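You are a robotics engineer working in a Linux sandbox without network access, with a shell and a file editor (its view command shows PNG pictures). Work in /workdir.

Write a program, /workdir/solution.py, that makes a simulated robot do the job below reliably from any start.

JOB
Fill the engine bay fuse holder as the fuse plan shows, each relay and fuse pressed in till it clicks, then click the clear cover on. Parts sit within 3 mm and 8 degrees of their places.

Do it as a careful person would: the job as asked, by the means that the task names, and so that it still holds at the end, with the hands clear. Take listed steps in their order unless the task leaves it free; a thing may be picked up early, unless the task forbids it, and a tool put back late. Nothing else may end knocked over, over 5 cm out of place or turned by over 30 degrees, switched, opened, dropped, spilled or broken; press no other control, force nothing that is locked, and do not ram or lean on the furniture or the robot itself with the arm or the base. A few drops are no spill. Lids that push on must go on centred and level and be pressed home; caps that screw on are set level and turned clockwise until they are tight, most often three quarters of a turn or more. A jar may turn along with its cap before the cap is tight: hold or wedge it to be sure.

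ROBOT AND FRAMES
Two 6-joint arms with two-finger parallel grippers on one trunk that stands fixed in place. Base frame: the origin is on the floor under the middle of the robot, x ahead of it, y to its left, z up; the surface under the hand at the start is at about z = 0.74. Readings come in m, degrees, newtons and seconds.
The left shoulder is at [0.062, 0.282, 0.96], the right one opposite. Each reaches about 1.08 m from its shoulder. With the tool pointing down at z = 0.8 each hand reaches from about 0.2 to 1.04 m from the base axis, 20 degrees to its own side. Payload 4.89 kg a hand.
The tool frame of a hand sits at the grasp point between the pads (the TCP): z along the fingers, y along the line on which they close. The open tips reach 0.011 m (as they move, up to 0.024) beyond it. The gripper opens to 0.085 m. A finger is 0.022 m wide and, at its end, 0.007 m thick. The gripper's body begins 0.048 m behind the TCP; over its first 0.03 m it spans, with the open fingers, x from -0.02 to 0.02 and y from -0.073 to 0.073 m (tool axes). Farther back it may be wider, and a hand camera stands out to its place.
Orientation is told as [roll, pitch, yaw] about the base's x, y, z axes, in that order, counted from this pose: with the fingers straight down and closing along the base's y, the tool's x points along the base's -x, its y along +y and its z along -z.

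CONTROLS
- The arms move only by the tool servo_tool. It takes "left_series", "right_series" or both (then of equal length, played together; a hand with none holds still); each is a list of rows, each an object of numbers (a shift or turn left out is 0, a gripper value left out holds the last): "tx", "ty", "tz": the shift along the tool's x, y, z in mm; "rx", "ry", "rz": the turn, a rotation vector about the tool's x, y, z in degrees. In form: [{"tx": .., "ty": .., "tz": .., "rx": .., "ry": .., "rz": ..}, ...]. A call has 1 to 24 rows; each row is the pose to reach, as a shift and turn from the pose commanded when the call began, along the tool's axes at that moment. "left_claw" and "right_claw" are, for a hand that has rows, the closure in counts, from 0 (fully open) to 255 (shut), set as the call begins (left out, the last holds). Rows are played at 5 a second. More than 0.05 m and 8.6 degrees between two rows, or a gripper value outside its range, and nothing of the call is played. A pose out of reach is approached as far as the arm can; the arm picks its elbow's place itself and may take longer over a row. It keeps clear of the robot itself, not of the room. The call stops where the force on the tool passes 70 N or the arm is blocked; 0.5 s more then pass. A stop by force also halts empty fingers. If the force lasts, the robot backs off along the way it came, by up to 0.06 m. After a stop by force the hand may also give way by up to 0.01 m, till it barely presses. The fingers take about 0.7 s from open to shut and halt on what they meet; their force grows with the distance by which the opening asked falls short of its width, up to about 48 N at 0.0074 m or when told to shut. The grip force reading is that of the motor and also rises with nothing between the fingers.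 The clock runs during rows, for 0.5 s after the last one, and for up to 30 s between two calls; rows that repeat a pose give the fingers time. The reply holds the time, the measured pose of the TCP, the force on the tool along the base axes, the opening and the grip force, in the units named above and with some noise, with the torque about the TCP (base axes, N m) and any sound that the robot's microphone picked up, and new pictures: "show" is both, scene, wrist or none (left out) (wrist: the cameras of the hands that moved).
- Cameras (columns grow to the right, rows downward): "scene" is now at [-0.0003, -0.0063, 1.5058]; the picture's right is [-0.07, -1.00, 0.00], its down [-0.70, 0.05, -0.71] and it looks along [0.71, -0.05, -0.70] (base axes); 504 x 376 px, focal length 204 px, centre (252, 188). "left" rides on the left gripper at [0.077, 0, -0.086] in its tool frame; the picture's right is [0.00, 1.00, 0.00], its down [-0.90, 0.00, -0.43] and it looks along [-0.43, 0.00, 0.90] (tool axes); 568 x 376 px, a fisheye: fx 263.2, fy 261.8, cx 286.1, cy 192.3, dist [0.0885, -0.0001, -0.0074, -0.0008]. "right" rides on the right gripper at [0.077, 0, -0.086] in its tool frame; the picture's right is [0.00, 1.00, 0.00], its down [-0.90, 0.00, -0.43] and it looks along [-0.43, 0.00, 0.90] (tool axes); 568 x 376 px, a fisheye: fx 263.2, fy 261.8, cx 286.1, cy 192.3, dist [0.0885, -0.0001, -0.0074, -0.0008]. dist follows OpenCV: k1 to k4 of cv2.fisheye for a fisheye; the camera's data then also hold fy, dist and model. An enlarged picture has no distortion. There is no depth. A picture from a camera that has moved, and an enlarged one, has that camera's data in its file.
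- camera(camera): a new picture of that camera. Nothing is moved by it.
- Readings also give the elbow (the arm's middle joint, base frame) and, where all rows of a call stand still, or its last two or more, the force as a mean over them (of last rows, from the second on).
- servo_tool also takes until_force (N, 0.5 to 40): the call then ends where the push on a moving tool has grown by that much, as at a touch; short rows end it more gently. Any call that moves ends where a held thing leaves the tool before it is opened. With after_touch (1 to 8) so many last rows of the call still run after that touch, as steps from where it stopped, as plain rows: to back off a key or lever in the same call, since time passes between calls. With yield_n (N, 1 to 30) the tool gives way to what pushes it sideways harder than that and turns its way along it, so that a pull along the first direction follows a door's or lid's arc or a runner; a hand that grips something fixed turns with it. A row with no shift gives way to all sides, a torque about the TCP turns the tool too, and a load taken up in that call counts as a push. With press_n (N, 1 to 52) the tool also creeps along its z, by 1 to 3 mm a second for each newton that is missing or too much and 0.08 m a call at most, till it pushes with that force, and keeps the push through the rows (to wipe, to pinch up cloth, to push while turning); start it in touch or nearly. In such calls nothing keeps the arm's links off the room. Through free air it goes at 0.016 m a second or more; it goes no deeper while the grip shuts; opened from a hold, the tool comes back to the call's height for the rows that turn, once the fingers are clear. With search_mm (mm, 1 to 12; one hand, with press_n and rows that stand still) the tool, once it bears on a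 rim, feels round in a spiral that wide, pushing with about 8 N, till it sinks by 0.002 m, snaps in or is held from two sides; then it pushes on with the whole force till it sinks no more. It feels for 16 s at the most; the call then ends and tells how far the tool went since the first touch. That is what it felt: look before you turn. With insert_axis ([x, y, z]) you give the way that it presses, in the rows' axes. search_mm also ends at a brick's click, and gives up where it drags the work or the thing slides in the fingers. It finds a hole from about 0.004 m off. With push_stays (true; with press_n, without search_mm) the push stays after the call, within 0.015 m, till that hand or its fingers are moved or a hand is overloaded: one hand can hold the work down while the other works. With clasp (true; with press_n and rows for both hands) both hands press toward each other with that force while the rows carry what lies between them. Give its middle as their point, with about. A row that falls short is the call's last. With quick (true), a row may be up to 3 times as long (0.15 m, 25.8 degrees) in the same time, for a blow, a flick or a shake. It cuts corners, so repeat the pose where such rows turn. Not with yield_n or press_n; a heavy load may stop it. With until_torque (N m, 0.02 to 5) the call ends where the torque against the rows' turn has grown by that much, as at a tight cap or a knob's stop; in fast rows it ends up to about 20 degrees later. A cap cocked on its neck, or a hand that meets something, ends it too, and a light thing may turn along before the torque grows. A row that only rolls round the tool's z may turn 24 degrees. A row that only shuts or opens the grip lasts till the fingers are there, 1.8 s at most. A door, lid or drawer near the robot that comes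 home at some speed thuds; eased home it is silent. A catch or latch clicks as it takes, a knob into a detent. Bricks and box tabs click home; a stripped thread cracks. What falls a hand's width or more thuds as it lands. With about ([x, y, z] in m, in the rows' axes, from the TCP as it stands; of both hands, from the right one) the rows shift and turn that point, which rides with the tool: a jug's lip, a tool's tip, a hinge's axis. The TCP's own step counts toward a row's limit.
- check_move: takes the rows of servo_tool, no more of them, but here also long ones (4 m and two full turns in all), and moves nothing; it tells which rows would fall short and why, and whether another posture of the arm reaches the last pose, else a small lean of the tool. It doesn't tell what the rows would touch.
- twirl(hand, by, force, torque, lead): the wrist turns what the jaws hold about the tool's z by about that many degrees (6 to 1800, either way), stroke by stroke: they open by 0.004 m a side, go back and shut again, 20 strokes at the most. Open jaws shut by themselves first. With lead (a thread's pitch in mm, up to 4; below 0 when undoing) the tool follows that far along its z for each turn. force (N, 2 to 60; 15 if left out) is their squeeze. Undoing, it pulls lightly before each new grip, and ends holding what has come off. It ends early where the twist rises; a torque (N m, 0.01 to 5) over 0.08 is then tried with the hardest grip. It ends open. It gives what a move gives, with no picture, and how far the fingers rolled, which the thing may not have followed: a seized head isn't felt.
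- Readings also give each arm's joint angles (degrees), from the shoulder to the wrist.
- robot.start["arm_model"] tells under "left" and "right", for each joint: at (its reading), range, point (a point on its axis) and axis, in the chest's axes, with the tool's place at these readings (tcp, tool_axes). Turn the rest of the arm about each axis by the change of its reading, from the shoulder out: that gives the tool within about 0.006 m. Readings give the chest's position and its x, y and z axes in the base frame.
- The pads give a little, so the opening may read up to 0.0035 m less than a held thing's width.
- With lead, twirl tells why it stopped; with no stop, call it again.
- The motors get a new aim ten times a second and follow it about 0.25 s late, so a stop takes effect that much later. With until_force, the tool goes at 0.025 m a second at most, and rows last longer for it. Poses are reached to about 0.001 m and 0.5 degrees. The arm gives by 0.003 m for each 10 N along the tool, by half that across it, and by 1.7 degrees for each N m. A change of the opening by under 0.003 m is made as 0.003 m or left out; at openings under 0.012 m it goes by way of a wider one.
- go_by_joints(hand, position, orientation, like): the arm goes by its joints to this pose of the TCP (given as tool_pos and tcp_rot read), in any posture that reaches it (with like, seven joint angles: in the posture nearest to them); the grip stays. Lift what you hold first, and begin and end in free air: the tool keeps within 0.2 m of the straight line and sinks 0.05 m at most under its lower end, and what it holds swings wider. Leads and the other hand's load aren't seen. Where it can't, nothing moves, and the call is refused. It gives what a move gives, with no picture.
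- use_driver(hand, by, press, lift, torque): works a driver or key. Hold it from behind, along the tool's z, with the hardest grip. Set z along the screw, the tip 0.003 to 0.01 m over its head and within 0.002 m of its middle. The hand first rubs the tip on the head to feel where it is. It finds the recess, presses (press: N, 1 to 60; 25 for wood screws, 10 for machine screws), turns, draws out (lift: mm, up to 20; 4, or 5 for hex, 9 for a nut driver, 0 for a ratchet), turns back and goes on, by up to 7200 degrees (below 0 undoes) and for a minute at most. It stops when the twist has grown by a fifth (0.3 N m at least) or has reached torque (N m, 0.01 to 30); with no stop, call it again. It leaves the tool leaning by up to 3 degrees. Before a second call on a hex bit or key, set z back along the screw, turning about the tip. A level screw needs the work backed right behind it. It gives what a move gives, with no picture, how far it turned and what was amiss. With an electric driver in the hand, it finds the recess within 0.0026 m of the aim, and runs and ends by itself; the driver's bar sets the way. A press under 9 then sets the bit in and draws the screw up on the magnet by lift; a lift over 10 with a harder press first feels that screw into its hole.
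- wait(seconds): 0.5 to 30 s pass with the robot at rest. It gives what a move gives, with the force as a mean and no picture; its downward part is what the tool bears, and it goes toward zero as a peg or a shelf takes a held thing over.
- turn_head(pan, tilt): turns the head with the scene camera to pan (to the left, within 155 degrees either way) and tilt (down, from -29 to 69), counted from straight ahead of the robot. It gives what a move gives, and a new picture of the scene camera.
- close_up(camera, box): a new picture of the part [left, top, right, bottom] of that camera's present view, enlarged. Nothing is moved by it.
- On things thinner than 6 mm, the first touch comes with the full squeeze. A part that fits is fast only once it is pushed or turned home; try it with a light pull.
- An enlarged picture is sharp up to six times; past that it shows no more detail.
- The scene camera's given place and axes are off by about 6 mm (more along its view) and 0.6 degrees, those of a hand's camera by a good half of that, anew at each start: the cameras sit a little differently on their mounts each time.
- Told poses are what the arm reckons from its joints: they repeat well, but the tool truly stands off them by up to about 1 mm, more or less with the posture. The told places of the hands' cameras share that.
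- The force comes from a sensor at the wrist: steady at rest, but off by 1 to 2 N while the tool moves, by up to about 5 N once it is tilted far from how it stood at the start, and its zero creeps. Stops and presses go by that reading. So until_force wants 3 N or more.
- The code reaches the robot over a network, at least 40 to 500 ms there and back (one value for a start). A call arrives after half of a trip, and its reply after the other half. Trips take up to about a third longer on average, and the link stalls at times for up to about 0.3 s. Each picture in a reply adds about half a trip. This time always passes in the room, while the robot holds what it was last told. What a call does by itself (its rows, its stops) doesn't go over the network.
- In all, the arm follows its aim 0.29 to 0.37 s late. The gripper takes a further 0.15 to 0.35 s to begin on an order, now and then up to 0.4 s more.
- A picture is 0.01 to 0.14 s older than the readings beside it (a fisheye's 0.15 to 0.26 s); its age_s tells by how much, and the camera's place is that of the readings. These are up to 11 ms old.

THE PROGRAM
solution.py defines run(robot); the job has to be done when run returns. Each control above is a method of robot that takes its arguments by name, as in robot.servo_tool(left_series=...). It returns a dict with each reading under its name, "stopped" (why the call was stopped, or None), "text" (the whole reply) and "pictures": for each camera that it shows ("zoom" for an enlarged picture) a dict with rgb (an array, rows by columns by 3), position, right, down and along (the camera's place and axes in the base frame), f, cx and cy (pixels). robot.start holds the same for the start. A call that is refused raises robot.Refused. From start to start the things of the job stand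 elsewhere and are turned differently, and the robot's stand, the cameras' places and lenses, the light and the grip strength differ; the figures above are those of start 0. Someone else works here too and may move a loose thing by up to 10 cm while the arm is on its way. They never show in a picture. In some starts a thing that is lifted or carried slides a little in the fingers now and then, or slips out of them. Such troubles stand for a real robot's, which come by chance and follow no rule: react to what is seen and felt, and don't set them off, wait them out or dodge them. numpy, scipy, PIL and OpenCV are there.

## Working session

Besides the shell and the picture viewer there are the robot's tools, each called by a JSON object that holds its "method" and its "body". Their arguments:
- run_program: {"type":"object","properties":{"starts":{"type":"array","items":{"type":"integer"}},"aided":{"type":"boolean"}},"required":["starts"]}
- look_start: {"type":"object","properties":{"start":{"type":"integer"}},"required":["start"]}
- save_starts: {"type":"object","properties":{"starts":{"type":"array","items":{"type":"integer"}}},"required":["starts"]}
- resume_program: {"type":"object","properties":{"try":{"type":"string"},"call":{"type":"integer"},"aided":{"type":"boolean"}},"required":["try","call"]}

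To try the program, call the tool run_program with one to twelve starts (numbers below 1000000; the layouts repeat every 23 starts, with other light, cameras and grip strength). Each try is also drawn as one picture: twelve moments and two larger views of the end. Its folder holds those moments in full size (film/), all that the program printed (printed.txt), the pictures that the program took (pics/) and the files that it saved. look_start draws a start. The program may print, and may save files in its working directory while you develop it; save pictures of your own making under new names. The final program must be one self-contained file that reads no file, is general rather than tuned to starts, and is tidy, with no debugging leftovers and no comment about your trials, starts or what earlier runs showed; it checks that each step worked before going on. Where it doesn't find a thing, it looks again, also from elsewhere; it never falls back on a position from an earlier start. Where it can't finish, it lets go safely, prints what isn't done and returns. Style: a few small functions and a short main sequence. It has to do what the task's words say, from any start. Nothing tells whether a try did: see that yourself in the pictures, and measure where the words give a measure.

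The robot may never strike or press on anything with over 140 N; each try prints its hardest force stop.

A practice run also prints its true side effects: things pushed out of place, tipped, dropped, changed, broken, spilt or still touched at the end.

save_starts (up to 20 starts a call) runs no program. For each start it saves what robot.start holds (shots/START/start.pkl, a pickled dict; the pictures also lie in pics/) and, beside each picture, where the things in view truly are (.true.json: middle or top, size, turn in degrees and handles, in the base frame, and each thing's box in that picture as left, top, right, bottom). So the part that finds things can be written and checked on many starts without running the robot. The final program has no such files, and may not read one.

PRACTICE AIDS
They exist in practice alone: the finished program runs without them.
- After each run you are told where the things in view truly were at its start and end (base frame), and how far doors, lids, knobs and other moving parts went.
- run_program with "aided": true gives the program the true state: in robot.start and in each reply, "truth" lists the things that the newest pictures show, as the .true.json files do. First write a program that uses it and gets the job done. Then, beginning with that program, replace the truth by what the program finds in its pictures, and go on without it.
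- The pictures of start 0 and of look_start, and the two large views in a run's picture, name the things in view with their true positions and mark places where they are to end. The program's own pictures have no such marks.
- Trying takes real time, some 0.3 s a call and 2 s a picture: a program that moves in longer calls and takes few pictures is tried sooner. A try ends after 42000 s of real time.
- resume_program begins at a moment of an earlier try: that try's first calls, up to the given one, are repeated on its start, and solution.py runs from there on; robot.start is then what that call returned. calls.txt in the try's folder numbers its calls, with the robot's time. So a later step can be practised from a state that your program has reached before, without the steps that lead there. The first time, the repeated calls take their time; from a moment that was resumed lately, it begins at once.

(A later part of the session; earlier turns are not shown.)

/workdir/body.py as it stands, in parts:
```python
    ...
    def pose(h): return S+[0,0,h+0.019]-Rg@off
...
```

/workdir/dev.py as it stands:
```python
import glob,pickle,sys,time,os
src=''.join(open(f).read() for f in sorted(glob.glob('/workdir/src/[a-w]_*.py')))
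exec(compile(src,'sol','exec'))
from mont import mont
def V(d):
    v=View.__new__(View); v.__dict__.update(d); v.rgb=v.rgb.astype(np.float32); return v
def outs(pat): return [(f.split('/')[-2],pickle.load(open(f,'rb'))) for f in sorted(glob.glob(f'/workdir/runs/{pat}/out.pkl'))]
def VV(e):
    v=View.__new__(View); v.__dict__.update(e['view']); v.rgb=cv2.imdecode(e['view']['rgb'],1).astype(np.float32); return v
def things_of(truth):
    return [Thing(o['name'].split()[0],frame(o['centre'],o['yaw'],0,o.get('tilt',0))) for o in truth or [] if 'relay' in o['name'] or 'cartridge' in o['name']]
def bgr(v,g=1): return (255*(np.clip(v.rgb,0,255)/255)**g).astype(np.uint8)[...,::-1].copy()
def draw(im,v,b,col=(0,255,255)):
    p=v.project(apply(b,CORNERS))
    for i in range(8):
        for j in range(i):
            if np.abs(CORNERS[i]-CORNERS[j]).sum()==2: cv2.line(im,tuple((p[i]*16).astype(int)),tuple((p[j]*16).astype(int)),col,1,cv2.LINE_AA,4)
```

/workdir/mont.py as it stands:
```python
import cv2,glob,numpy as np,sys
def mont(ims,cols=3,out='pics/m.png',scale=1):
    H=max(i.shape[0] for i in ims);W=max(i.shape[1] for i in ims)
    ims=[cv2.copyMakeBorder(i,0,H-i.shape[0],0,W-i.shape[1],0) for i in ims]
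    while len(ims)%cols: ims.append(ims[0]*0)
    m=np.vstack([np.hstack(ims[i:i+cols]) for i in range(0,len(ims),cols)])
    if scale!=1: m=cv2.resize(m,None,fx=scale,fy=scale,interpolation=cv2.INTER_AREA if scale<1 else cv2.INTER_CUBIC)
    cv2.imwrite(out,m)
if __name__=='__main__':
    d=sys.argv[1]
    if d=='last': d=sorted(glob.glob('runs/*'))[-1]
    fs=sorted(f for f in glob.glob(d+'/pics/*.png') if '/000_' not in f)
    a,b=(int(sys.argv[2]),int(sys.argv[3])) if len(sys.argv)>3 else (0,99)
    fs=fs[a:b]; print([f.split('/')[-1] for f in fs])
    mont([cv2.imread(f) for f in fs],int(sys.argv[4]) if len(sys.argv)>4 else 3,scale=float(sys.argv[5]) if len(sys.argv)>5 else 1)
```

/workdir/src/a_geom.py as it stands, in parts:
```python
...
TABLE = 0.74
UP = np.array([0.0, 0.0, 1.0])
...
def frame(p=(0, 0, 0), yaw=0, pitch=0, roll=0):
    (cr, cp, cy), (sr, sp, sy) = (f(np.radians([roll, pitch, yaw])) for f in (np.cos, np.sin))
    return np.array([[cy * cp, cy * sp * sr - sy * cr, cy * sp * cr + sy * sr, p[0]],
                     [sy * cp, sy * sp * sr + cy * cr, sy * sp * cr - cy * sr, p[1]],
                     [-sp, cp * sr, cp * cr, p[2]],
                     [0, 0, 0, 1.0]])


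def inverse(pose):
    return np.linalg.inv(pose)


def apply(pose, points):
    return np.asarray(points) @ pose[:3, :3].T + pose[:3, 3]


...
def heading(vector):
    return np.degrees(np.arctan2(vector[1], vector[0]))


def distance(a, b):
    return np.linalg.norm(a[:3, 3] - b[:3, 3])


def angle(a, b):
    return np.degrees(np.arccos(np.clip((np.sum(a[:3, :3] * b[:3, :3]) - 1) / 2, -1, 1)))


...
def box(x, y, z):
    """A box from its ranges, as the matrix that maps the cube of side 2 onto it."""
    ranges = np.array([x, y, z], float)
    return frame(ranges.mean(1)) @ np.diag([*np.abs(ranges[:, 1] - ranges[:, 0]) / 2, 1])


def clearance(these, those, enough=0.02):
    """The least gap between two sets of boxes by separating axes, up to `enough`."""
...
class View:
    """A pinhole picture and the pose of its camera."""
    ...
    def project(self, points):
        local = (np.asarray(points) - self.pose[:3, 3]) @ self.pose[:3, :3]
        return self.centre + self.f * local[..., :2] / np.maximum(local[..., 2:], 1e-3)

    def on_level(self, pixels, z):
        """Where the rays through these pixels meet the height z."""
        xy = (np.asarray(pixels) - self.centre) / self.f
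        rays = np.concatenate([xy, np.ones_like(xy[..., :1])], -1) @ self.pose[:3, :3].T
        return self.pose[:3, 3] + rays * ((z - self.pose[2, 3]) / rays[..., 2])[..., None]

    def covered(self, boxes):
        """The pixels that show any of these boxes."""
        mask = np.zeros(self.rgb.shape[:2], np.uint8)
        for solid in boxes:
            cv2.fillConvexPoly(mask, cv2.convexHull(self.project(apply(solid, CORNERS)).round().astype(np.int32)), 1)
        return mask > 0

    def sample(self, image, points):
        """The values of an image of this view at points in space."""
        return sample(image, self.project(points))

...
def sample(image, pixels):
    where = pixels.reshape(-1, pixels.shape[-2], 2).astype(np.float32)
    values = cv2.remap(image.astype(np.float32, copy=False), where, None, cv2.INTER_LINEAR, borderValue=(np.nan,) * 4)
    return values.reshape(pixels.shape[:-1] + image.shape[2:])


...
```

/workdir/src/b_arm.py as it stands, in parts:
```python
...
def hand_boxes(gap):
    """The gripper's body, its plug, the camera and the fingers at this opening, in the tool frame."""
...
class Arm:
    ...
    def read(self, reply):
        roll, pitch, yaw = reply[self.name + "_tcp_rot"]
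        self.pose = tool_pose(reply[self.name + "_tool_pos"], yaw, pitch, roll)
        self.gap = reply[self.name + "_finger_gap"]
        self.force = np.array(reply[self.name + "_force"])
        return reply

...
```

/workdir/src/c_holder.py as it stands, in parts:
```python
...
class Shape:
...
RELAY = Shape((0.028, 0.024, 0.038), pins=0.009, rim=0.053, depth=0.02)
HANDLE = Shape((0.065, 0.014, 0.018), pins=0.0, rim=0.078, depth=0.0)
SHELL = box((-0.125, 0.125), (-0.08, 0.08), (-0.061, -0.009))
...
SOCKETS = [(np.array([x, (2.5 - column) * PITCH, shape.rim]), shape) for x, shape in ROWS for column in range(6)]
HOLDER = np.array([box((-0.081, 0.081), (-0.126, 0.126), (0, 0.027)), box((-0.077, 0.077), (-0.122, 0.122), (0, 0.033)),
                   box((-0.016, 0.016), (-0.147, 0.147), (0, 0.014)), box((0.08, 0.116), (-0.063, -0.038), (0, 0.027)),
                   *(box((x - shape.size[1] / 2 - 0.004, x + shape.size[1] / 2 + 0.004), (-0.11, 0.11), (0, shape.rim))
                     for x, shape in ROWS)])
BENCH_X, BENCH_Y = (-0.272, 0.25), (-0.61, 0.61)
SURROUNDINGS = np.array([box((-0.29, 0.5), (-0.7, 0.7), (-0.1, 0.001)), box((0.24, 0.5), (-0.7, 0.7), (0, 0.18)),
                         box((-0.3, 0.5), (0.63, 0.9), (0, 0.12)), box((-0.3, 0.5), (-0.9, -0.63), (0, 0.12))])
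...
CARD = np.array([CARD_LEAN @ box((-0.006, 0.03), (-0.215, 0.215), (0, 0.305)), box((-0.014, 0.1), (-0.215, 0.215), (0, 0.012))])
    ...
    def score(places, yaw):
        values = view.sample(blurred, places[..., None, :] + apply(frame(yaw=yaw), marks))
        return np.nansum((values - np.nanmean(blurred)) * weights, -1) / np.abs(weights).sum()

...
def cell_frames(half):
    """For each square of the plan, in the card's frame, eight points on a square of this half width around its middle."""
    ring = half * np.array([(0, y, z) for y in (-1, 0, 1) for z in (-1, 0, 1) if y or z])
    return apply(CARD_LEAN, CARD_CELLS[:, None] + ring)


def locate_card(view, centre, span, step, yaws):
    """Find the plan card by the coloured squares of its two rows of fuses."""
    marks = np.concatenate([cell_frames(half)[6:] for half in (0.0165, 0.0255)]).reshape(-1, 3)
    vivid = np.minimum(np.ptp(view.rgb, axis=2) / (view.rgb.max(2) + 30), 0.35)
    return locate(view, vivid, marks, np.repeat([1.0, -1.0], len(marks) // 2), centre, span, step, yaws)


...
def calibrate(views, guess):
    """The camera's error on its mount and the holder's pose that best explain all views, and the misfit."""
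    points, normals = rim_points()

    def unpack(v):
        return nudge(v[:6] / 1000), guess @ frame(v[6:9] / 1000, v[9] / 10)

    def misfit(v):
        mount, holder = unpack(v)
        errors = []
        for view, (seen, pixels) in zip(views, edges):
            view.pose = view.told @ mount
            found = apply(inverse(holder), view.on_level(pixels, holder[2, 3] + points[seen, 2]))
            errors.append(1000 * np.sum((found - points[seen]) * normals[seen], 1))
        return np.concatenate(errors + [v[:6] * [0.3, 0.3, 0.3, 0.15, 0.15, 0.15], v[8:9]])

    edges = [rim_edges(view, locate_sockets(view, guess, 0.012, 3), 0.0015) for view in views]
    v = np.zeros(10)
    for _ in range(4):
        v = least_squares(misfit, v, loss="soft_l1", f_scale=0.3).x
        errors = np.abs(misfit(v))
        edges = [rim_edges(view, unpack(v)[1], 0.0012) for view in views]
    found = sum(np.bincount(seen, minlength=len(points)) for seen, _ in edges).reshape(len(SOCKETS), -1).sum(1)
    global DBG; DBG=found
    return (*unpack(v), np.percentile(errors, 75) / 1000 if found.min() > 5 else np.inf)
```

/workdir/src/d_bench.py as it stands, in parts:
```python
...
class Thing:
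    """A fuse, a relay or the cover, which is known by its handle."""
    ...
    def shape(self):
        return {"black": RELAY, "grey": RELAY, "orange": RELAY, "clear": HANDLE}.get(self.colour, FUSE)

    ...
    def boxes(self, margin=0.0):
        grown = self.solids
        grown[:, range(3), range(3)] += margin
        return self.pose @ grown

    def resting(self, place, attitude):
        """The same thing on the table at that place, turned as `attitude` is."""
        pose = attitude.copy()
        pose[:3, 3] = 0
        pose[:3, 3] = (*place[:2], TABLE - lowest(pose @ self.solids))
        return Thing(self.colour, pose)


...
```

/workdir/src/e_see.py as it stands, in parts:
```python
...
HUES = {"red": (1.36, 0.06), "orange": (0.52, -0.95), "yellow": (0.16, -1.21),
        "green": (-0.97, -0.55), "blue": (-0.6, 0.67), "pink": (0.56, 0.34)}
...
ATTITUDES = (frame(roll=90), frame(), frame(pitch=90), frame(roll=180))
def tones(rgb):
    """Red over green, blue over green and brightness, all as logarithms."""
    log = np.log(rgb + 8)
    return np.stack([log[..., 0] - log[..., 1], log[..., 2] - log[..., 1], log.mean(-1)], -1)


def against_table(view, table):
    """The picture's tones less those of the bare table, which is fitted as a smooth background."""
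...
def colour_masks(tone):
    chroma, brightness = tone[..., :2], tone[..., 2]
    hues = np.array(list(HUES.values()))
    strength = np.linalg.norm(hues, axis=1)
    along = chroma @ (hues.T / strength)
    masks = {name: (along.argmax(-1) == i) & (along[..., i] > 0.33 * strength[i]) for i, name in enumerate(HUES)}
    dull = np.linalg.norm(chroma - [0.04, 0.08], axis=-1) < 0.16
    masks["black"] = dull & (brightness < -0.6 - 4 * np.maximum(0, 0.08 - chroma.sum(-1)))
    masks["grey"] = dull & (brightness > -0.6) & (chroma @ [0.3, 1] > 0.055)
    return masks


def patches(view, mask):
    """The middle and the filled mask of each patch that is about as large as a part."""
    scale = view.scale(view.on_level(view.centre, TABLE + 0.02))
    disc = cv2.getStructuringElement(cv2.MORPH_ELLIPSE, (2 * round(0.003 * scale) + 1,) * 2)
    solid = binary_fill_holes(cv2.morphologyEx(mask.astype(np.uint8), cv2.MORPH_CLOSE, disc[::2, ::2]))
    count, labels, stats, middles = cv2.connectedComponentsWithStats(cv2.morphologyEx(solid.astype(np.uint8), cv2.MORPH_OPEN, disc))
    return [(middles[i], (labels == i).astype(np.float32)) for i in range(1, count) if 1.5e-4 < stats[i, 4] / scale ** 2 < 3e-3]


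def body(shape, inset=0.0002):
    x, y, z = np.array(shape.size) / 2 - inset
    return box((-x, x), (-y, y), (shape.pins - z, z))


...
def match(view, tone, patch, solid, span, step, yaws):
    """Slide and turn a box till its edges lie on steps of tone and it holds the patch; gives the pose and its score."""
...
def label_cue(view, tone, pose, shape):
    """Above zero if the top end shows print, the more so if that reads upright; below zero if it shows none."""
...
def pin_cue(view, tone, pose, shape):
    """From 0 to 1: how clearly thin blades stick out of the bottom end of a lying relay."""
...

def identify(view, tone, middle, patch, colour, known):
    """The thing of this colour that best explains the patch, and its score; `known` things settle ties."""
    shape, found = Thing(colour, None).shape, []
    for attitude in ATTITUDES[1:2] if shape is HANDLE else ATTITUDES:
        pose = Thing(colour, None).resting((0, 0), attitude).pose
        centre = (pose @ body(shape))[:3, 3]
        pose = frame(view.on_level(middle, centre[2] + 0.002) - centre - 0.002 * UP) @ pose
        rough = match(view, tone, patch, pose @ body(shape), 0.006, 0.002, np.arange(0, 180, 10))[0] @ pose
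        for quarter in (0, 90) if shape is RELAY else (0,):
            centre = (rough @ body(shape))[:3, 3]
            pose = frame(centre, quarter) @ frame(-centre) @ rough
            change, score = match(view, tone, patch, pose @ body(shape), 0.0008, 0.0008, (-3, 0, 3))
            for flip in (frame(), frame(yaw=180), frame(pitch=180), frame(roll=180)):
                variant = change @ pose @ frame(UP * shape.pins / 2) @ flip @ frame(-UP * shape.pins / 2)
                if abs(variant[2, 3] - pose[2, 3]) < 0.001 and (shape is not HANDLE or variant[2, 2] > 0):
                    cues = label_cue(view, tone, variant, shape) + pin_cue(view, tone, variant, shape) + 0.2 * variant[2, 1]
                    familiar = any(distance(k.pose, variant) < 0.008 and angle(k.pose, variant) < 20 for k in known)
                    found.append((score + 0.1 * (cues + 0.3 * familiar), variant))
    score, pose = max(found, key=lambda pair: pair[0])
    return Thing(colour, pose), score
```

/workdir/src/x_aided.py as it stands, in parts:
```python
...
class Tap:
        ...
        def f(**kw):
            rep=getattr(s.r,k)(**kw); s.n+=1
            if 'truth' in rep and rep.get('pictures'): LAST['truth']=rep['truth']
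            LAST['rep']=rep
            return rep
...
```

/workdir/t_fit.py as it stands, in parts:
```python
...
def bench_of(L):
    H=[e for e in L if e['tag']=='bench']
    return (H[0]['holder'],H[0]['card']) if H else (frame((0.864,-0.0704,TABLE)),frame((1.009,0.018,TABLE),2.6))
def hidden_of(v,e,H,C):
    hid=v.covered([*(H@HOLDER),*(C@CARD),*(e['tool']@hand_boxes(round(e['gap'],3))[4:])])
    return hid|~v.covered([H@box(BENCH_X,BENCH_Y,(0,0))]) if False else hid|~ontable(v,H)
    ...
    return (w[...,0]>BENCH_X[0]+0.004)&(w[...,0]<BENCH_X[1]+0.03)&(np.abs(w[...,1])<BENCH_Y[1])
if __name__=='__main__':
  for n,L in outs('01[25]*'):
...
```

```bash
cd /workdir; python - <<'EOF'
p='src/c_holder.py'; s=open(p).read()
s=s.replace('''    found = sum(np.bincount(seen, minlength=len(points)) for seen, _ in edges).reshape(len(SOCKETS), -1).sum(1)
    global DBG; DBG=found
    return (*unpack(v), np.percentile(errors, 75) / 1000 if found.min() > 5 else np.inf)''',
'''    per_column = sum(np.bincount(seen, minlength=len(points)) for seen, _ in edges).reshape(3, 6, -1).sum((0, 2))
    return (*unpack(v), np.percentile(errors, 75) / 1000 if per_column.min() > 6 else np.inf)''')
open(p,'w').write(s)

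p='src/e_see.py'; s=open(p).read()
old=s[s.index('def patches'):s.index('def body')]
new='''def patches(view, mask):
    """The middle and the filled mask of each patch that is about as large as a part."""
    scale = view.scale(view.on_level(view.centre, TABLE + 0.02))
    disc = cv2.getStructuringElement(cv2.MORPH_ELLIPSE, (2 * round(0.003 * scale) + 1,) * 2)
    solid = binary_fill_holes(cv2.morphologyEx(mask.astype(np.uint8), cv2.MORPH_CLOSE, disc[::2, ::2]))
    count, labels, stats, middles = cv2.connectedComponentsWithStats(cv2.morphologyEx(solid.astype(np.uint8), cv2.MORPH_OPEN, disc))
    return [(middles[i], (labels == i).astype(np.float32)) for i in range(1, count)
            if 1.5e-4 < stats[i, 4] / view.scale(view.on_level(middles[i], TABLE + 0.02)) ** 2 < 4e-3]


'''
s=s.replace(old,new)
s+='''

def sightings(bench, arm, view, colours, known=()):
    """The things of these colours that lie on the table in this view, each with its score."""
    pixels = np.moveaxis(np.indices(view.rgb.shape[:2])[::-1], 0, -1)
    x, y, _ = np.moveaxis(apply(inverse(bench.holder), view.on_level(pixels, TABLE + 0.012)), -1, 0)
    around = (x > BENCH_X[0] - 0.015) & (x < BENCH_X[1] + 0.015) & (np.abs(y) < BENCH_Y[1])
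    around &= ~view.covered([*bench.card @ CARD, *(thing.boxes(0.002)[0] for thing in bench.seated.values())])
    bare = around & (x > BENCH_X[0]) & ~view.covered([*bench.holder @ HOLDER, *arm.pose @ hand_boxes(round(arm.gap, 3))[4:]])
    tone = against_table(view, bare)
    masks = colour_masks(tone)
    return [identify(view, tone, middle, patch, colour, known) for colour in colours
            for middle, patch in patches(view, masks[colour] & (around if colour in HUES else bare))]


def read_plan(view, card):
    """The colour of each square of the plan, judged against the white paper around it."""
    tone = tones(view.rgb)
    square, paper = (np.median(view.sample(tone, apply(card, cell_frames(half))), 1) for half in (0.0165, 0.0255))
    wanted = []
    for (_, shape), (*chroma, brightness) in zip(SOCKETS, square - np.median(paper, 0)):
        hues = [name for name in HUES if Thing(name, None).shape is shape]
        vivid = max(hues, key=lambda name: np.dot(chroma, HUES[name]) / np.linalg.norm(HUES[name]))
        wanted.append(vivid if np.linalg.norm(chroma) > 0.3 else "black" if brightness < -0.75 else "grey")
        global DBG; DBG=(square - np.median(paper, 0))
    return wanted
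'''
s=s.replace('''    return masks


def patches''','''    masks["clear"] = (np.linalg.norm(chroma - [0.04, 0.08], axis=-1) < 0.2) & (brightness < -0.6) & (chroma[..., 0] > 0)
    return masks


def patches''')
open(p,'w').write(s)
EOF
cat > t_plan2.py <<'EOF'
from t_fit import *
import dev
W='black black grey orange grey orange red green blue yellow pink blue green pink red yellow pink green'.split()
np.set_printoptions(precision=2,suppress=True,linewidth=200)
A=[]
for n,L in outs('01[25]*'):
    sc=VV([e for e in L if e['tag']=='scene'][0])
    C0,s2=locate_card(sc,np.array([1.05,0,TABLE]),(0.15,0.35),0.008,np.arange(-28,29,4))
    print(n,read_plan(sc,C0)==W,C0[:2,3],round(s2,3)); A.append(dev.DBG)
A=np.array(A)
for c in dict.fromkeys(W):
    a=A[:,[i for i,w in enumerate(W) if w==c]].reshape(-1,3); print(c,a.min(0),a.max(0),np.linalg.norm(a[:,:2],axis=1).min().round(2),np.linalg.norm(a[:,:2],axis=1).max().round(2))
EOF
python t_plan2.py
cat > t_sv.py <<'EOF'
from t_fit import *
import types
from types import SimpleNamespace as NS
COL=[*HUES,'black','grey','clear']
def fake(L,n):
    H,C=bench_of(L)
    if n=='015_start6': H=frame((0.864,0.03,TABLE))
    if n[:3]<'016':
        sc=VV([e for e in L if e['tag']=='scene'][0]); sv=[VV(e) for e in L if e['tag']=='survey']
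        C,_=locate_card(sc,np.array([1.05,0,TABLE]),(0.15,0.35),0.008,np.arange(-28,29,4))
        C=max((locate_card(sv[i],C[:3,3],(0.028,0.024),0.004,heading(C[:,0])+np.array([-2,0,2])) for i in (0,4)),key=lambda p:p[1])[0]
    return NS(holder=H,card=C,seated={})
def truths(tr):
    return things_of(tr)+[Thing('clear',frame(np.array(o['centre']),o['yaw'])) for o in tr or [] if 'cover' in o['name']]
if __name__=='__main__':
  S=collections.defaultdict(list); ims=[]
  for n,L in outs(sys.argv[1]):
    b=fake(L,n); t0=time.time()
    E=[e for e in L if e['tag']=='survey'][:8]
    F=[]
    for e in E:
        v=VV(e); F+=[(s,t,v) for t,s in sightings(b,NS(pose=e['tool'],gap=e['gap']),v,COL)]
    T=[t for e in E for t in truths(e['truth'])]
    kept=[]
    for s,t,v in sorted(F,key=lambda f:-f[0]):
        if all(distance(t.pose,k.pose)>0.015 or k.colour!=t.colour for _,k in kept):
            kept.append((s,t))
            d=[np.linalg.norm((t.pose-u.pose)[:2,3]) for u in T if u.colour==t.colour]
            good=d and min(d)<0.006
            S[t.colour,bool(good)].append(round(s,2))
            if not good and t.colour not in('pink','green') or not good and s<0.75:
                im=bgr(v); draw(im,v,t.pose@body(t.shape)); im=cv2.resize(cv2.getRectSubPix(im,(140,140),tuple(np.clip(v.project(t.pose[:3,3]),0,567))),(200,200))
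                cv2.putText(im,f'{n[-1]} {t.colour} {s:.2f}',(2,14),0,0.45,(255,255,255)); ims.append((s,im))
    print(n,len(F),len(kept),round(time.time()-t0),[o for e in E for o in e['truth'] if 'cover' in o['name']][:1],[(t.pose[:3,3].round(3).tolist(),round(heading(t.pose[:,0]),1),round(s,2)) for s,t in kept if t.colour=='clear'][:2])
  for k,a in sorted(S.items()): print(k,len(a),np.array(sorted(a)[:5] if k[1] else sorted(a)[::-1][:12]))
  mont([i for _,i in sorted(ims,key=lambda p:-p[0])[:32]],8)
EOF
python t_sv.py '01[25]*'
```

```text
012_start0 False [1.   0.03] 0.096
015_start1 True [ 1.07 -0.04] 0.099
015_start2 False [1.05 0.09] 0.081
015_start3 False [1.08 0.05] 0.091
015_start4 True [ 1.04 -0.04] 0.097
015_start5 False [ 1.09 -0.02] 0.073
015_start6 True [1.06 0.14] 0.09
black [-0.04  0.03 -1.29] [-0.01  0.06 -1.13] 0.03 0.07
grey [-0.04  0.04 -0.17] [-0.03  0.06 -0.11] 0.05 0.07
orange [ 0.34 -0.74 -0.5 ] [ 0.45 -0.61 -0.39] 0.7 0.86
red [ 0.49 -0.01 -0.92] [ 0.87  0.01 -0.57] 0.49 0.87
green [-0.7  -0.41 -0.78] [-0.35 -0.22 -0.45] 0.41 0.81
blue [-0.43  0.31 -0.82] [-0.22  0.48 -0.48] 0.38 0.63
yellow [ 0.02 -0.7  -0.47] [ 0.07 -0.42 -0.18] 0.43 0.7
pink [ 0.24  0.13 -0.42] [ 0.38  0.22 -0.16] 0.28 0.44
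012_start0 61 37 10 [] [([1.0, -0.369, 0.801], np.float64(-26.0), np.float64(0.67)), ([0.818, 0.073, 0.801], np.float64(-176.6), np.float64(0.65))]
015_start1 57 34 9 [] [([0.937, -0.383, 0.801], np.float64(79.6), np.float64(0.68)), ([0.927, 0.01, 0.801], np.float64(-91.5), np.float64(0.66))]
015_start2 70 44 11 [] [([0.757, 0.082, 0.801], np.float64(-118.9), np.float64(0.72)), ([0.874, -0.29, 0.801], np.float64(112.3), np.float64(0.65))]
015_start3 61 40 10 [] [([0.91, -0.185, 0.801], np.float64(99.6), np.float64(0.65)), ([0.861, -0.057, 0.801], np.float64(-173.5), np.float64(0.63))]
015_start4 60 35 11 [] [([0.89, -0.489, 0.801], np.float64(81.6), np.float64(0.7)), ([0.908, 0.067, 0.801], np.float64(135.5), np.float64(0.67))]
015_start5 53 33 10 [] [([0.748, 0.017, 0.801], np.float64(-121.2), np.float64(0.69)), ([0.927, -0.188, 0.801], np.float64(-63.1), np.float64(0.67))]
015_start6 69 43 12 [] [([0.762, -0.02, 0.801], np.float64(-90.5), np.float64(0.68)), ([0.983, -0.364, 0.801], np.float64(116.1), np.float64(0.68))]
('black', False) 40 [0.65 0.64 0.64 0.63 0.6  0.58 0.58 0.57 0.56 0.56 0.56 0.54]
('black', True) 14 [0.78 0.83 0.84 0.88 0.89]
('blue', True) 14 [0.97 0.99 1.   1.02 1.03]
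('clear', False) 87 [0.72 0.7  0.69 0.68 0.68 0.68 0.67 0.67 0.67 0.66 0.66 0.66]
('green', False) 7 [1.09 1.07 1.07 1.06 1.05 1.04 1.02]
('green', True) 14 [0.99 1.   1.01 1.01 1.01]
('grey', False) 1 [0.8]
('grey', True) 14 [0.75 0.8  0.8  0.81 0.83]
('orange', False) 2 [0.6  0.51]
('orange', True) 14 [1.03 1.04 1.07 1.08 1.08]
('pink', False) 7 [1.   1.   0.98 0.94 0.93 0.92 0.92]
('pink', True) 14 [0.88 0.91 0.91 0.93 0.94]
('red', False) 10 [0.7  0.69 0.69 0.69 0.69 0.68 0.67 0.65 0.65 0.34]
('red', True) 14 [1.03 1.03 1.03 1.04 1.05]
('yellow', True) 14 [1.03 1.03 1.03 1.05 1.05]
```

View /workdir/pics/m.png

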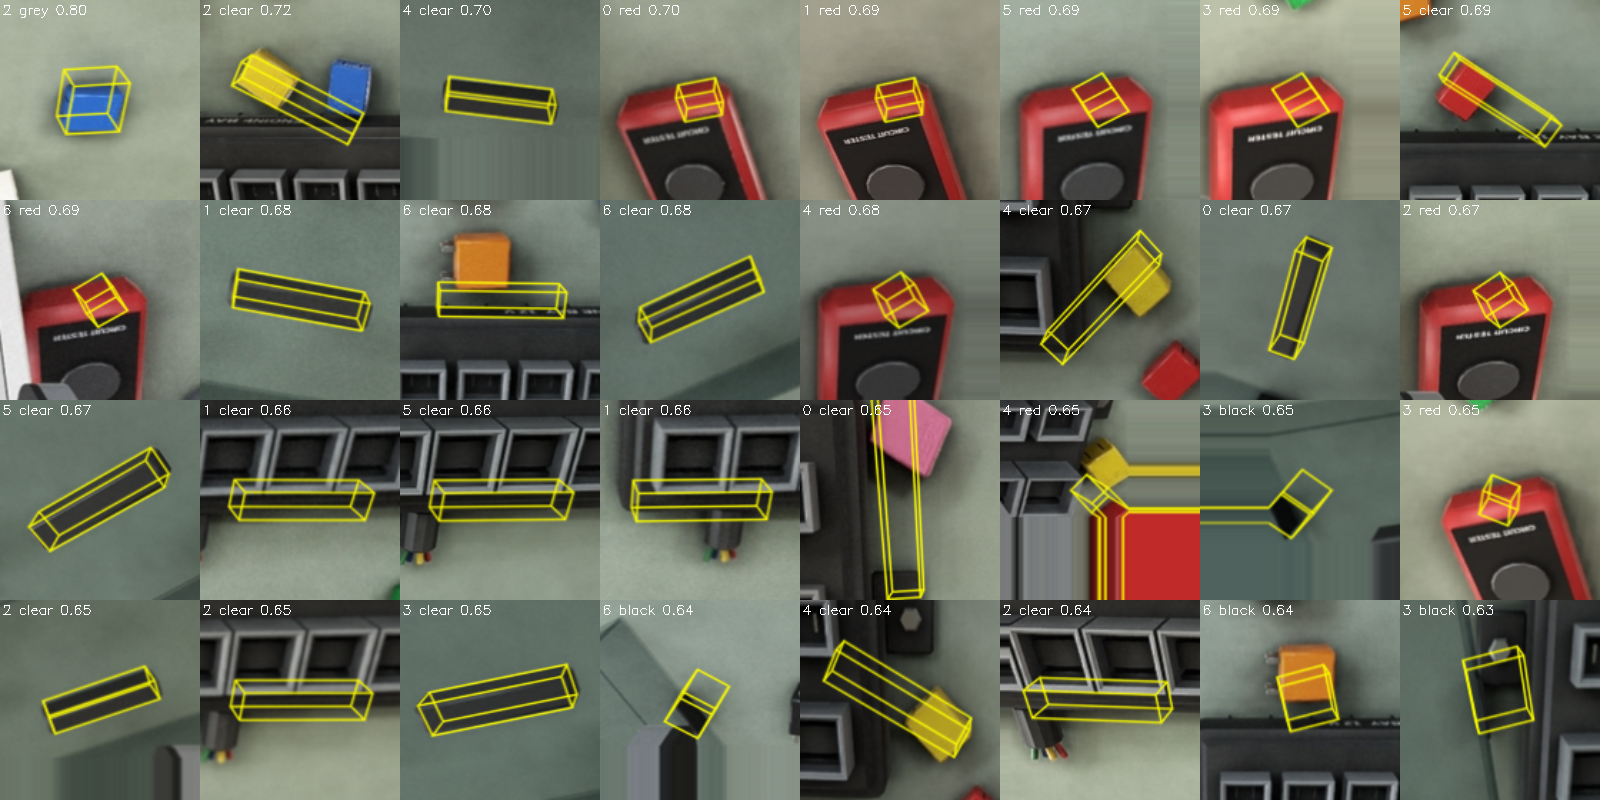

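```bash
cd /workdir; sed -i 's/np.linalg.norm(chroma) > 0.3 else/np.linalg.norm(chroma) > 0.18 else/; /global DBG/d' src/e_see.py
cat > t_cov.py <<'EOF'
from t_sv import *
ims=[]
np.set_printoptions(precision=2,suppress=True,linewidth=200)
for n,L in outs('01[25]*'):
    b=fake(L,n); c=[]
    for e in [e for e in L if e['tag']=='survey'][4:8]:
        v=VV(e); c+=[(s,t,v,e) for t,s in sightings(b,NS(pose=e['tool'],gap=e['gap']),v,['clear']) if clearance(t.boxes(),b.holder@HOLDER)>-0.004]
    c.sort(key=lambda p:-p[0]); s,t,v,e=c[0]
    print(n,[(round(float(s),2),t.pose[:2,3].round(3).tolist(),round(heading(t.pose[:,0])%180,1).item()) for s,t,_,_ in c[:4]])
    hid=hidden_of(v,e,b.holder,b.card); tone=against_table(v,~hid)
    print('   handle',v.sample(tone,apply(t.pose,[(0,0,.009),(.02,0,.009)])).tolist()[0].__repr__()[:70],'shell',np.nanmedian(v.sample(tone,apply(t.pose,[(x,y,-.009) for x in(-.08,0,.08) for y in(-.04,.04)])),0))
    im=bgr(v,0.6); draw(im,v,t.boxes()[1]); 
    ims.append(cv2.resize(im,(400,400)))
    k=v.project(t.pose[:3,3]); im=bgr(v,0.6)
    cv2.drawContours(im,cv2.findContours(colour_masks(tone)['clear'].astype(np.uint8),1,1)[0],-1,(255,0,255),1)
    w=View.__new__(View); w.__dict__.update(v.__dict__); w.f=v.f*400/150; w.centre=(v.centre-k)*400/150+199.5
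    im=cv2.resize(cv2.getRectSubPix(im,(150,150),tuple(k)),(400,400),interpolation=cv2.INTER_CUBIC); draw(im,w,t.boxes()[0]); ims.append(im)
mont(ims,4)
EOF
python t_cov.py
```

```text
012_start0 [(0.67, [1.0, -0.369], 154.0), (0.57, [0.999, -0.371], 150.8), (0.56, [0.934, -0.098], 90.6), (0.52, [0.944, -0.165], 80.9)]
   handle [0.07349815219640732, 0.0885852575302124, -0.8452328443527222] shell [-0.05  0.02 -0.3 ]
015_start1 [(0.68, [0.937, -0.383], 79.6), (0.66, [0.927, 0.01], 88.5), (0.66, [0.927, -0.058], 89.4), (0.48, [0.939, -0.248], 136.8)]
   handle [0.05776422098278999, 0.07056392729282379, -1.0093109607696533] shell [-0.04 -0.   -0.34]
015_start2 [(0.65, [0.874, -0.29], 112.3), (0.65, [0.928, -0.006], 88.5), (0.64, [0.874, -0.291], 111.9), (0.63, [0.929, -0.058], 87.3)]
   handle [0.062028080224990845, 0.05939527228474617, -1.0872074365615845] shell [-0.05 -0.01 -0.45]
015_start3 [(0.65, [0.91, -0.185], 99.6), (0.63, [0.861, -0.057], 6.5), (0.62, [0.928, 0.041], 89.1), (0.62, [0.787, -0.02], 110.2)]
   handle [0.05533841997385025, 0.07212704420089722, -0.9905052185058594] shell [-0.05 -0.   -0.33]
015_start4 [(0.7, [0.89, -0.489], 81.6), (0.67, [0.89, -0.489], 82.1), (0.52, [0.935, -0.067], 89.5), (0.5, [0.936, -0.167], 73.2)]
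   handle [0.04805981367826462, 0.07552836090326309, -1.0509471893310547] shell [-0.05  0.   -0.36]
015_start5 [(0.69, [0.748, 0.017], 58.8), (0.67, [0.927, -0.188], 116.9), (0.66, [0.927, 0.043], 89.4), (0.66, [0.926, -0.187], 116.8)]
   handle [-0.003214500145986676, -0.02493131347000599, -0.5443528890609741] shell [-0.    0.   -0.14]
015_start6 [(0.68, [0.762, -0.02], 89.5), (0.68, [0.983, -0.364], 116.1), (0.62, [0.928, -0.008], 92.6), (0.54, [0.889, -0.192], 92.1)]
   handle [0.024836283177137375, 0.011984173208475113, -1.159317970275879] shell [ 0.02 -0.01 -0.33]
```

View /workdir/pics/m.png

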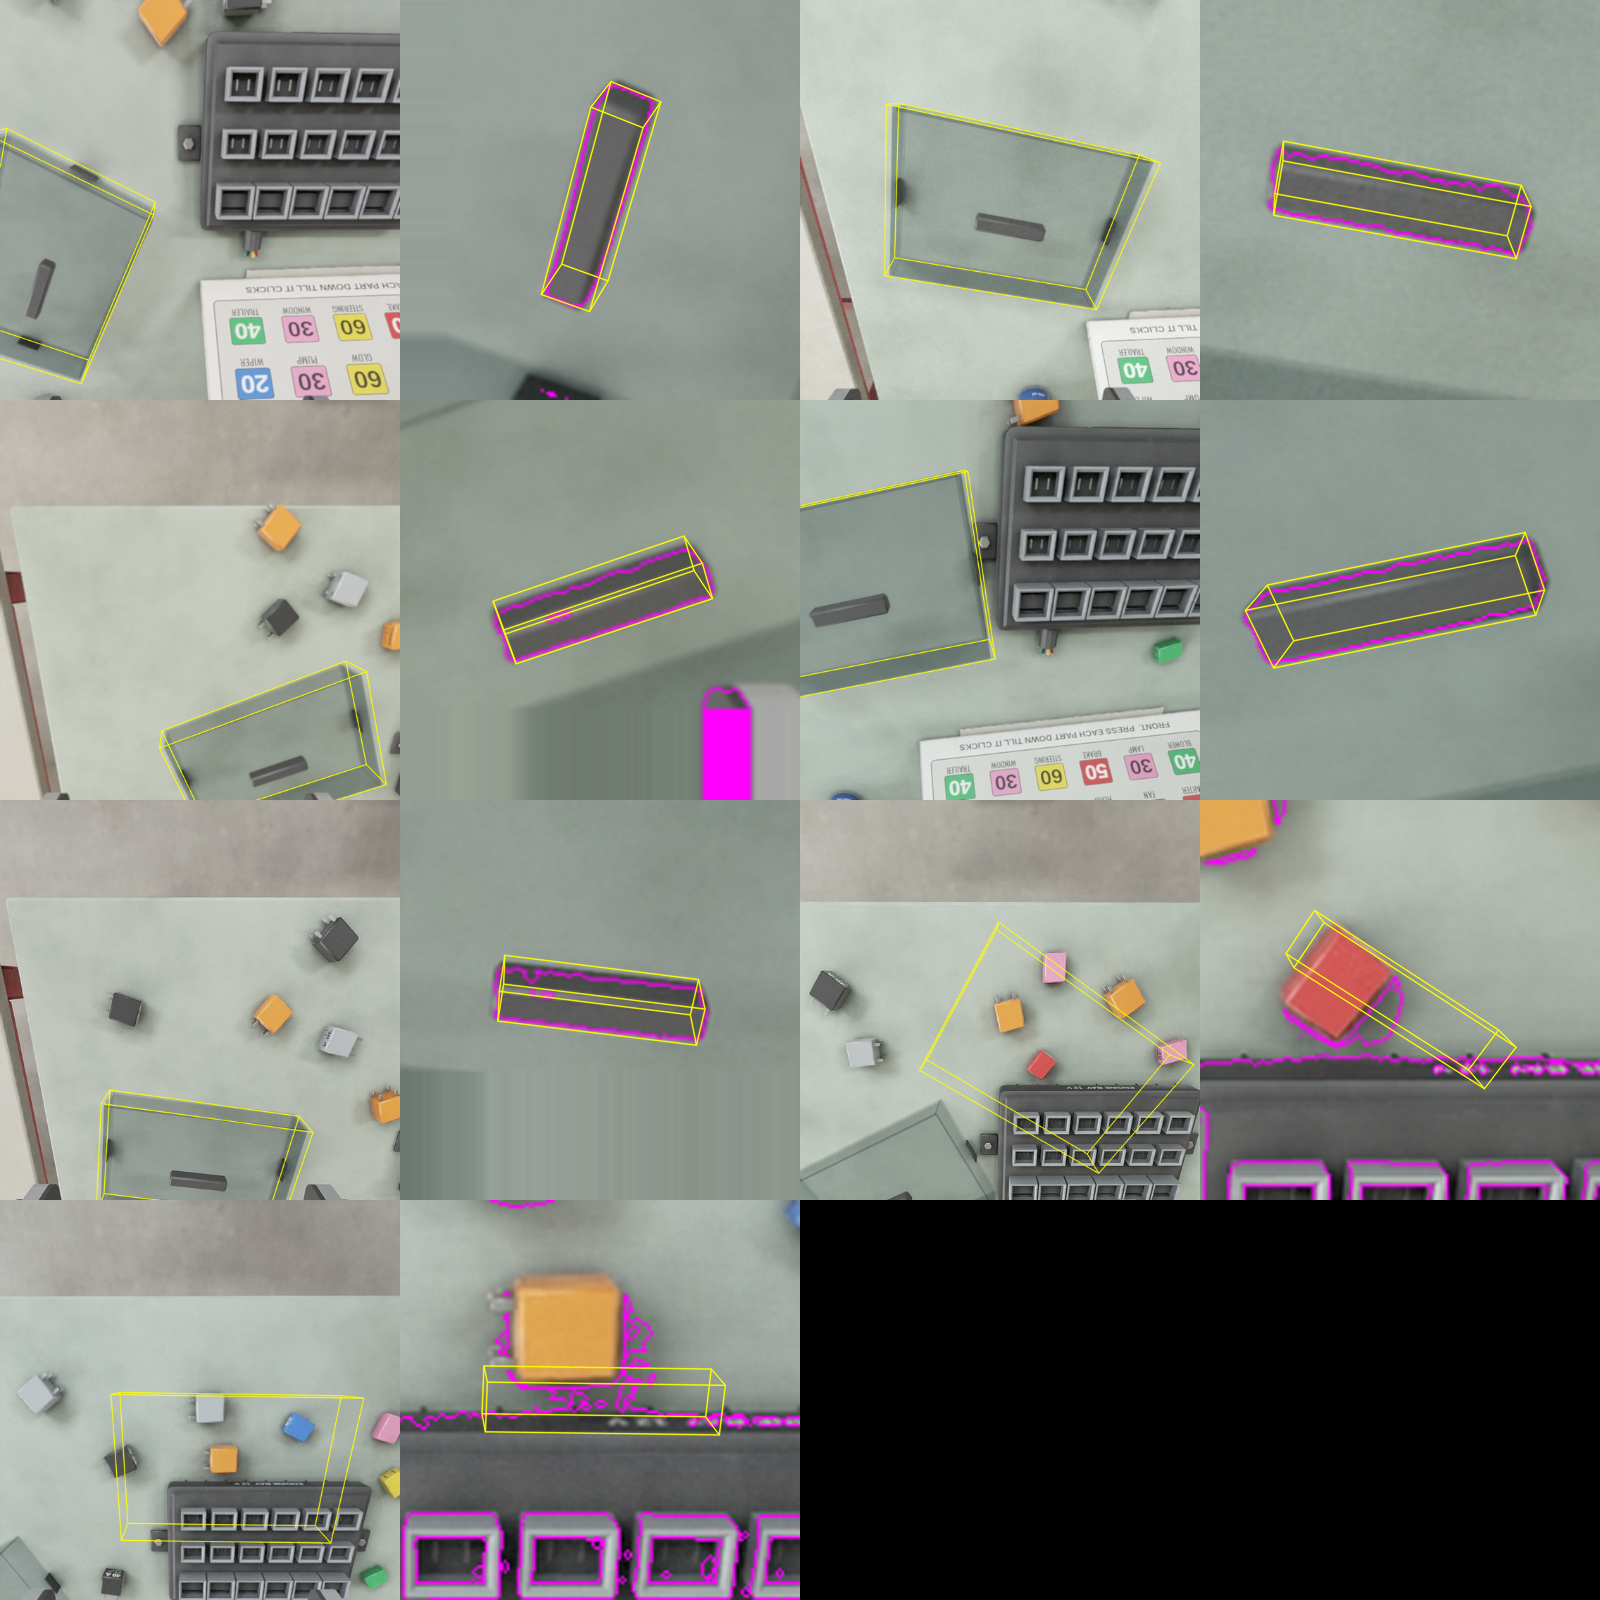

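```bash
cd /workdir; python - <<'EOF'
p='src/e_see.py'; s=open(p).read()
s=s.replace('''    masks["clear"] = (np.linalg.norm(chroma - [0.04, 0.08], axis=-1) < 0.2) & (brightness < -0.6) & (chroma[..., 0] > 0)
''','''    masks["clear"] = dull & (brightness < -0.5) & (chroma[..., 0] > 0)
''')
old=s[s.index('def identify'):s.index('def read_plan')]
new='''def rough_pose(view, tone, middle, patch, thing):
    """The thing's pose after moving it under the patch and trying all ways to turn it."""
    centre = (thing.pose @ body(thing.shape))[:3, 3] + 0.002 * UP
    pose = frame(view.on_level(middle, centre[2]) - centre) @ thing.pose
    return match(view, tone, patch, pose @ body(thing.shape), 0.006, 0.002, np.arange(0, 180, 10))[0] @ pose


def identify_cover(view, tone, middle, patch):
    """The cover whose handle is this patch, fitted by the edges of its shell, and its score."""
    pose = rough_pose(view, tone, middle, patch, Thing("clear", None).resting((0, 0), frame()))
    change, score = match(view, tone, 0 * patch, pose @ SHELL, 0.003, 0.0015, np.arange(-3, 4))
    global DBG; DBG=pose
    return Thing("clear", change @ pose), score


def identify(view, tone, middle, patch, colour, known):
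    """The part of this colour that best explains the patch, and its score; `known` things settle ties."""
    shape, found = Thing(colour, None).shape, []
    if shape is HANDLE:
        return identify_cover(view, tone, middle, patch)
    for attitude in ATTITUDES:
        rough = rough_pose(view, tone, middle, patch, Thing(colour, None).resting((0, 0), attitude))
        for quarter in (0, 90) if shape is RELAY else (0,):
            centre = (rough @ body(shape))[:3, 3]
            pose = frame(centre, quarter) @ frame(-centre) @ rough
            change, score = match(view, tone, patch, pose @ body(shape), 0.0008, 0.0008, (-3, 0, 3))
            for flip in (frame(), frame(yaw=180), frame(pitch=180), frame(roll=180)):
                variant = change @ pose @ frame(UP * shape.pins / 2) @ flip @ frame(-UP * shape.pins / 2)
                if abs(variant[2, 3] - pose[2, 3]) < 0.001:
                    cues = label_cue(view, tone, variant, shape) + pin_cue(view, tone, variant, shape)
                    cues += 0.2 * variant[2, 1] - 0.2 * abs(variant[2, 0])
                    familiar = any(distance(k.pose, variant) < 0.008 and angle(k.pose, variant) < 20 for k in known)
                    found.append((score + 0.1 * (cues + 0.3 * familiar), variant))
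    score, pose = max(found, key=lambda pair: pair[0])
    return Thing(colour, pose), score


def sightings(bench, arm, view, colours, known=()):
    """The things of these colours that lie free on the table in this view, each with its score."""
    pixels = np.moveaxis(np.indices(view.rgb.shape[:2])[::-1], 0, -1)
    x, y, _ = np.moveaxis(apply(inverse(bench.holder), view.on_level(pixels, TABLE + 0.012)), -1, 0)
    around = (x > BENCH_X[0] - 0.015) & (x < BENCH_X[1] + 0.015) & (np.abs(y) < BENCH_Y[1])
    around &= ~view.covered([*bench.card @ CARD, *(thing.boxes(0.002)[0] for thing in bench.seated.values())])
    bare = around & (x > BENCH_X[0]) & ~view.covered([*bench.holder @ HOLDER, *arm.pose @ hand_boxes(round(arm.gap, 3))[4:]])
    tone = against_table(view, bare)
    masks = colour_masks(tone)
    found = [identify(view, tone, middle, patch, colour, known) for colour in colours
             for middle, patch in patches(view, masks[colour] & (around if colour in HUES else bare))]
    fixed = bench.holder @ np.concatenate([HOLDER, SURROUNDINGS])
    return [(thing, score) for thing, score in found if clearance(thing.boxes(-0.005), fixed) > 0]


'''
s=s.replace(old,new)
open(p,'w').write(s)
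EOF
sed -i 's/ or k.colour!=t.colour for _,k in kept/ for _,k in kept/' t_sv.py
python t_sv.py '01[25]*' | cut -c1-200; sed -i 's/ if clearance(t.boxes(),b.holder@HOLDER)>-0.004//; /handle/d' t_cov.py; python t_cov.py
```

```text
012_start0 47 25 10 [] [([0.735, -0.349, 0.801], np.float64(-2.9), np.float64(0.17))]
015_start1 48 26 9 [] [([0.938, -0.378, 0.801], np.float64(79.8), np.float64(0.51)), ([0.658, 0.049, 0.801], np.float64(114.5), np.float64(0.16))]
015_start2 59 33 11 [] [([0.872, -0.285, 0.801], np.float64(112.2), np.float64(0.47)), ([0.687, -0.023, 0.801], np.float64(92.6), np.float64(0.29))]
015_start3 47 30 10 [] [([0.911, -0.192, 0.801], np.float64(99.7), np.float64(0.3)), ([0.672, -0.157, 0.801], np.float64(166.3), np.float64(0.2))]
015_start4 54 30 10 [] [([0.89, -0.485, 0.801], np.float64(82.6), np.float64(0.57)), ([0.692, -0.556, 0.801], np.float64(75.6), np.float64(0.31))]
015_start5 43 26 9 [] [([0.927, -0.189, 0.801], np.float64(116.8), np.float64(0.38)), ([0.704, -0.398, 0.801], np.float64(35.7), np.float64(0.19))]
015_start6 53 29 11 [] [([0.981, -0.36, 0.801], np.float64(117.6), np.float64(0.47)), ([0.742, -0.169, 0.801], np.float64(125.8), np.float64(0.15))]
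('black', False) 37 [0.65 0.64 0.64 0.59 0.58 0.58 0.56 0.56 0.56 0.54 0.51 0.49]
('black', True) 14 [0.78 0.83 0.84 0.88 0.89]
('blue', True) 14 [0.97 0.99 1.   1.02 1.03]
('clear', False) 32 [0.57 0.51 0.47 0.47 0.38 0.31 0.3  0.29 0.25 0.24 0.21 0.2 ]
('green', False) 7 [1.09 1.07 1.07 1.06 1.05 1.04 1.02]
('green', True) 14 [0.99 1.   1.01 1.01 1.01]
('grey', True) 14 [0.75 0.8  0.8  0.81 0.83]
('orange', False) 2 [0.6 0.5]
('orange', True) 14 [1.03 1.04 1.07 1.08 1.08]
('pink', False) 7 [1.   1.   0.98 0.94 0.93 0.92 0.92]
('pink', True) 14 [0.88 0.91 0.91 0.93 0.94]
('red', False) 2 [0.65 0.34]
('red', True) 14 [1.03 1.03 1.03 1.04 1.05]
('yellow', True) 14 [1.03 1.03 1.03 1.05 1.05]
012_start0 [(0.17, [0.735, -0.349], 177.1)]
015_start1 [(0.51, [0.938, -0.378], 79.8), (0.12, [0.723, -0.302], 82.4), (0.07, [0.942, -0.253], 138.5), (0.04, [0.737, -0.265], 62.2)]
015_start2 [(0.47, [0.872, -0.285], 112.2), (0.31, [0.871, -0.285], 112.4), (0.29, [0.687, -0.023], 92.6), (0.24, [0.709, -0.308], 89.8)]
015_start3 [(0.3, [0.911, -0.192], 99.7), (0.2, [0.672, -0.157], 166.3), (0.19, [0.674, -0.102], 37.7), (0.11, [0.856, -0.383], 164.2)]
015_start4 [(0.57, [0.89, -0.485], 82.6), (0.32, [0.893, -0.485], 82.6), (0.31, [0.692, -0.556], 75.6), (0.16, [0.901, -0.354], 141.7)]
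015_start5 [(0.38, [0.927, -0.189], 116.8), (0.19, [0.704, -0.398], 35.7), (0.07, [0.734, -0.168], 0.7), (0.04, [0.676, -0.241], 159.5)]
015_start6 [(0.47, [0.981, -0.36], 117.6), (0.15, [0.742, -0.169], 125.8), (0.11, [0.894, -0.229], 163.0)]
```

```bash
cd /workdir; cat > t_cov2.py <<'EOF'
from t_sv import *
G={'0':(1.0,-0.369,154),'1':(.937,-.383,79.6),'2':(.874,-.29,112.3),'3':(.91,-.185,99.6),'4':(.89,-.489,81.6),'5':(.927,-.188,116.9),'6':(.983,-.364,116.1)}
D=[]
for n,L in outs('01[25]*'):
    b=fake(L,n); g=G[n[-1]]; P=frame((*g[:2],0.801),g[2])
    for e in [e for e in L if e['tag']=='survey'][4:8]:
        v=VV(e); k=v.project(P[:3,3])
        if k.min()>40 and k.max()<520:
            tone=against_table(v,~hidden_of(v,e,b.holder,b.card)); D.append((n[-1],v,tone,P))
print(len(D))
def sc(solid): return np.mean([match(v,t,np.zeros(t.shape[:2],np.float32),P@solid,0.004,0.001,(-1.5,0,1.5))[1] for _,v,t,P in D]).round(3)
for L_ in (.062,.066,.070,.074): print('L',L_,[[sc(box((-L_/2,L_/2),(-w/2,w/2),(-.009,h-.009))).item() for h in (.014,.018,.022)] for w in (.010,.012,.014)])
for L_ in (.246,.25,.254,.258,.262): print('S',L_,[[sc(box((-L_/2,L_/2),(-w/2,w/2),(-.061,h-.061))).item() for h in (.048,.052,.056)] for w in (.156,.16,.164,.168)])
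EOF
python t_cov2.py
```

```text
10
L 0.062 [[0.484, 0.508, 0.533], [0.525, 0.53, 0.511], [0.545, 0.511, 0.462]]
L 0.066 [[0.49, 0.526, 0.555], [0.536, 0.557, 0.538], [0.557, 0.533, 0.487]]
L 0.07 [[0.506, 0.529, 0.546], [0.555, 0.557, 0.523], [0.572, 0.528, 0.473]]
L 0.074 [[0.485, 0.507, 0.529], [0.528, 0.531, 0.5], [0.545, 0.505, 0.449]]
S 0.246 [[0.364, 0.393, 0.392], [0.406, 0.406, 0.338], [0.348, 0.307, 0.299], [0.308, 0.297, 0.292]]
S 0.25 [[0.354, 0.385, 0.389], [0.393, 0.399, 0.336], [0.341, 0.3, 0.285], [0.289, 0.293, 0.281]]
S 0.254 [[0.337, 0.374, 0.335], [0.381, 0.371, 0.285], [0.326, 0.266, 0.239], [0.284, 0.242, 0.219]]
S 0.258 [[0.313, 0.316, 0.316], [0.34, 0.326, 0.263], [0.286, 0.23, 0.225], [0.254, 0.223, 0.212]]
S 0.262 [[0.285, 0.314, 0.315], [0.322, 0.327, 0.265], [0.273, 0.236, 0.224], [0.226, 0.231, 0.22]]
```

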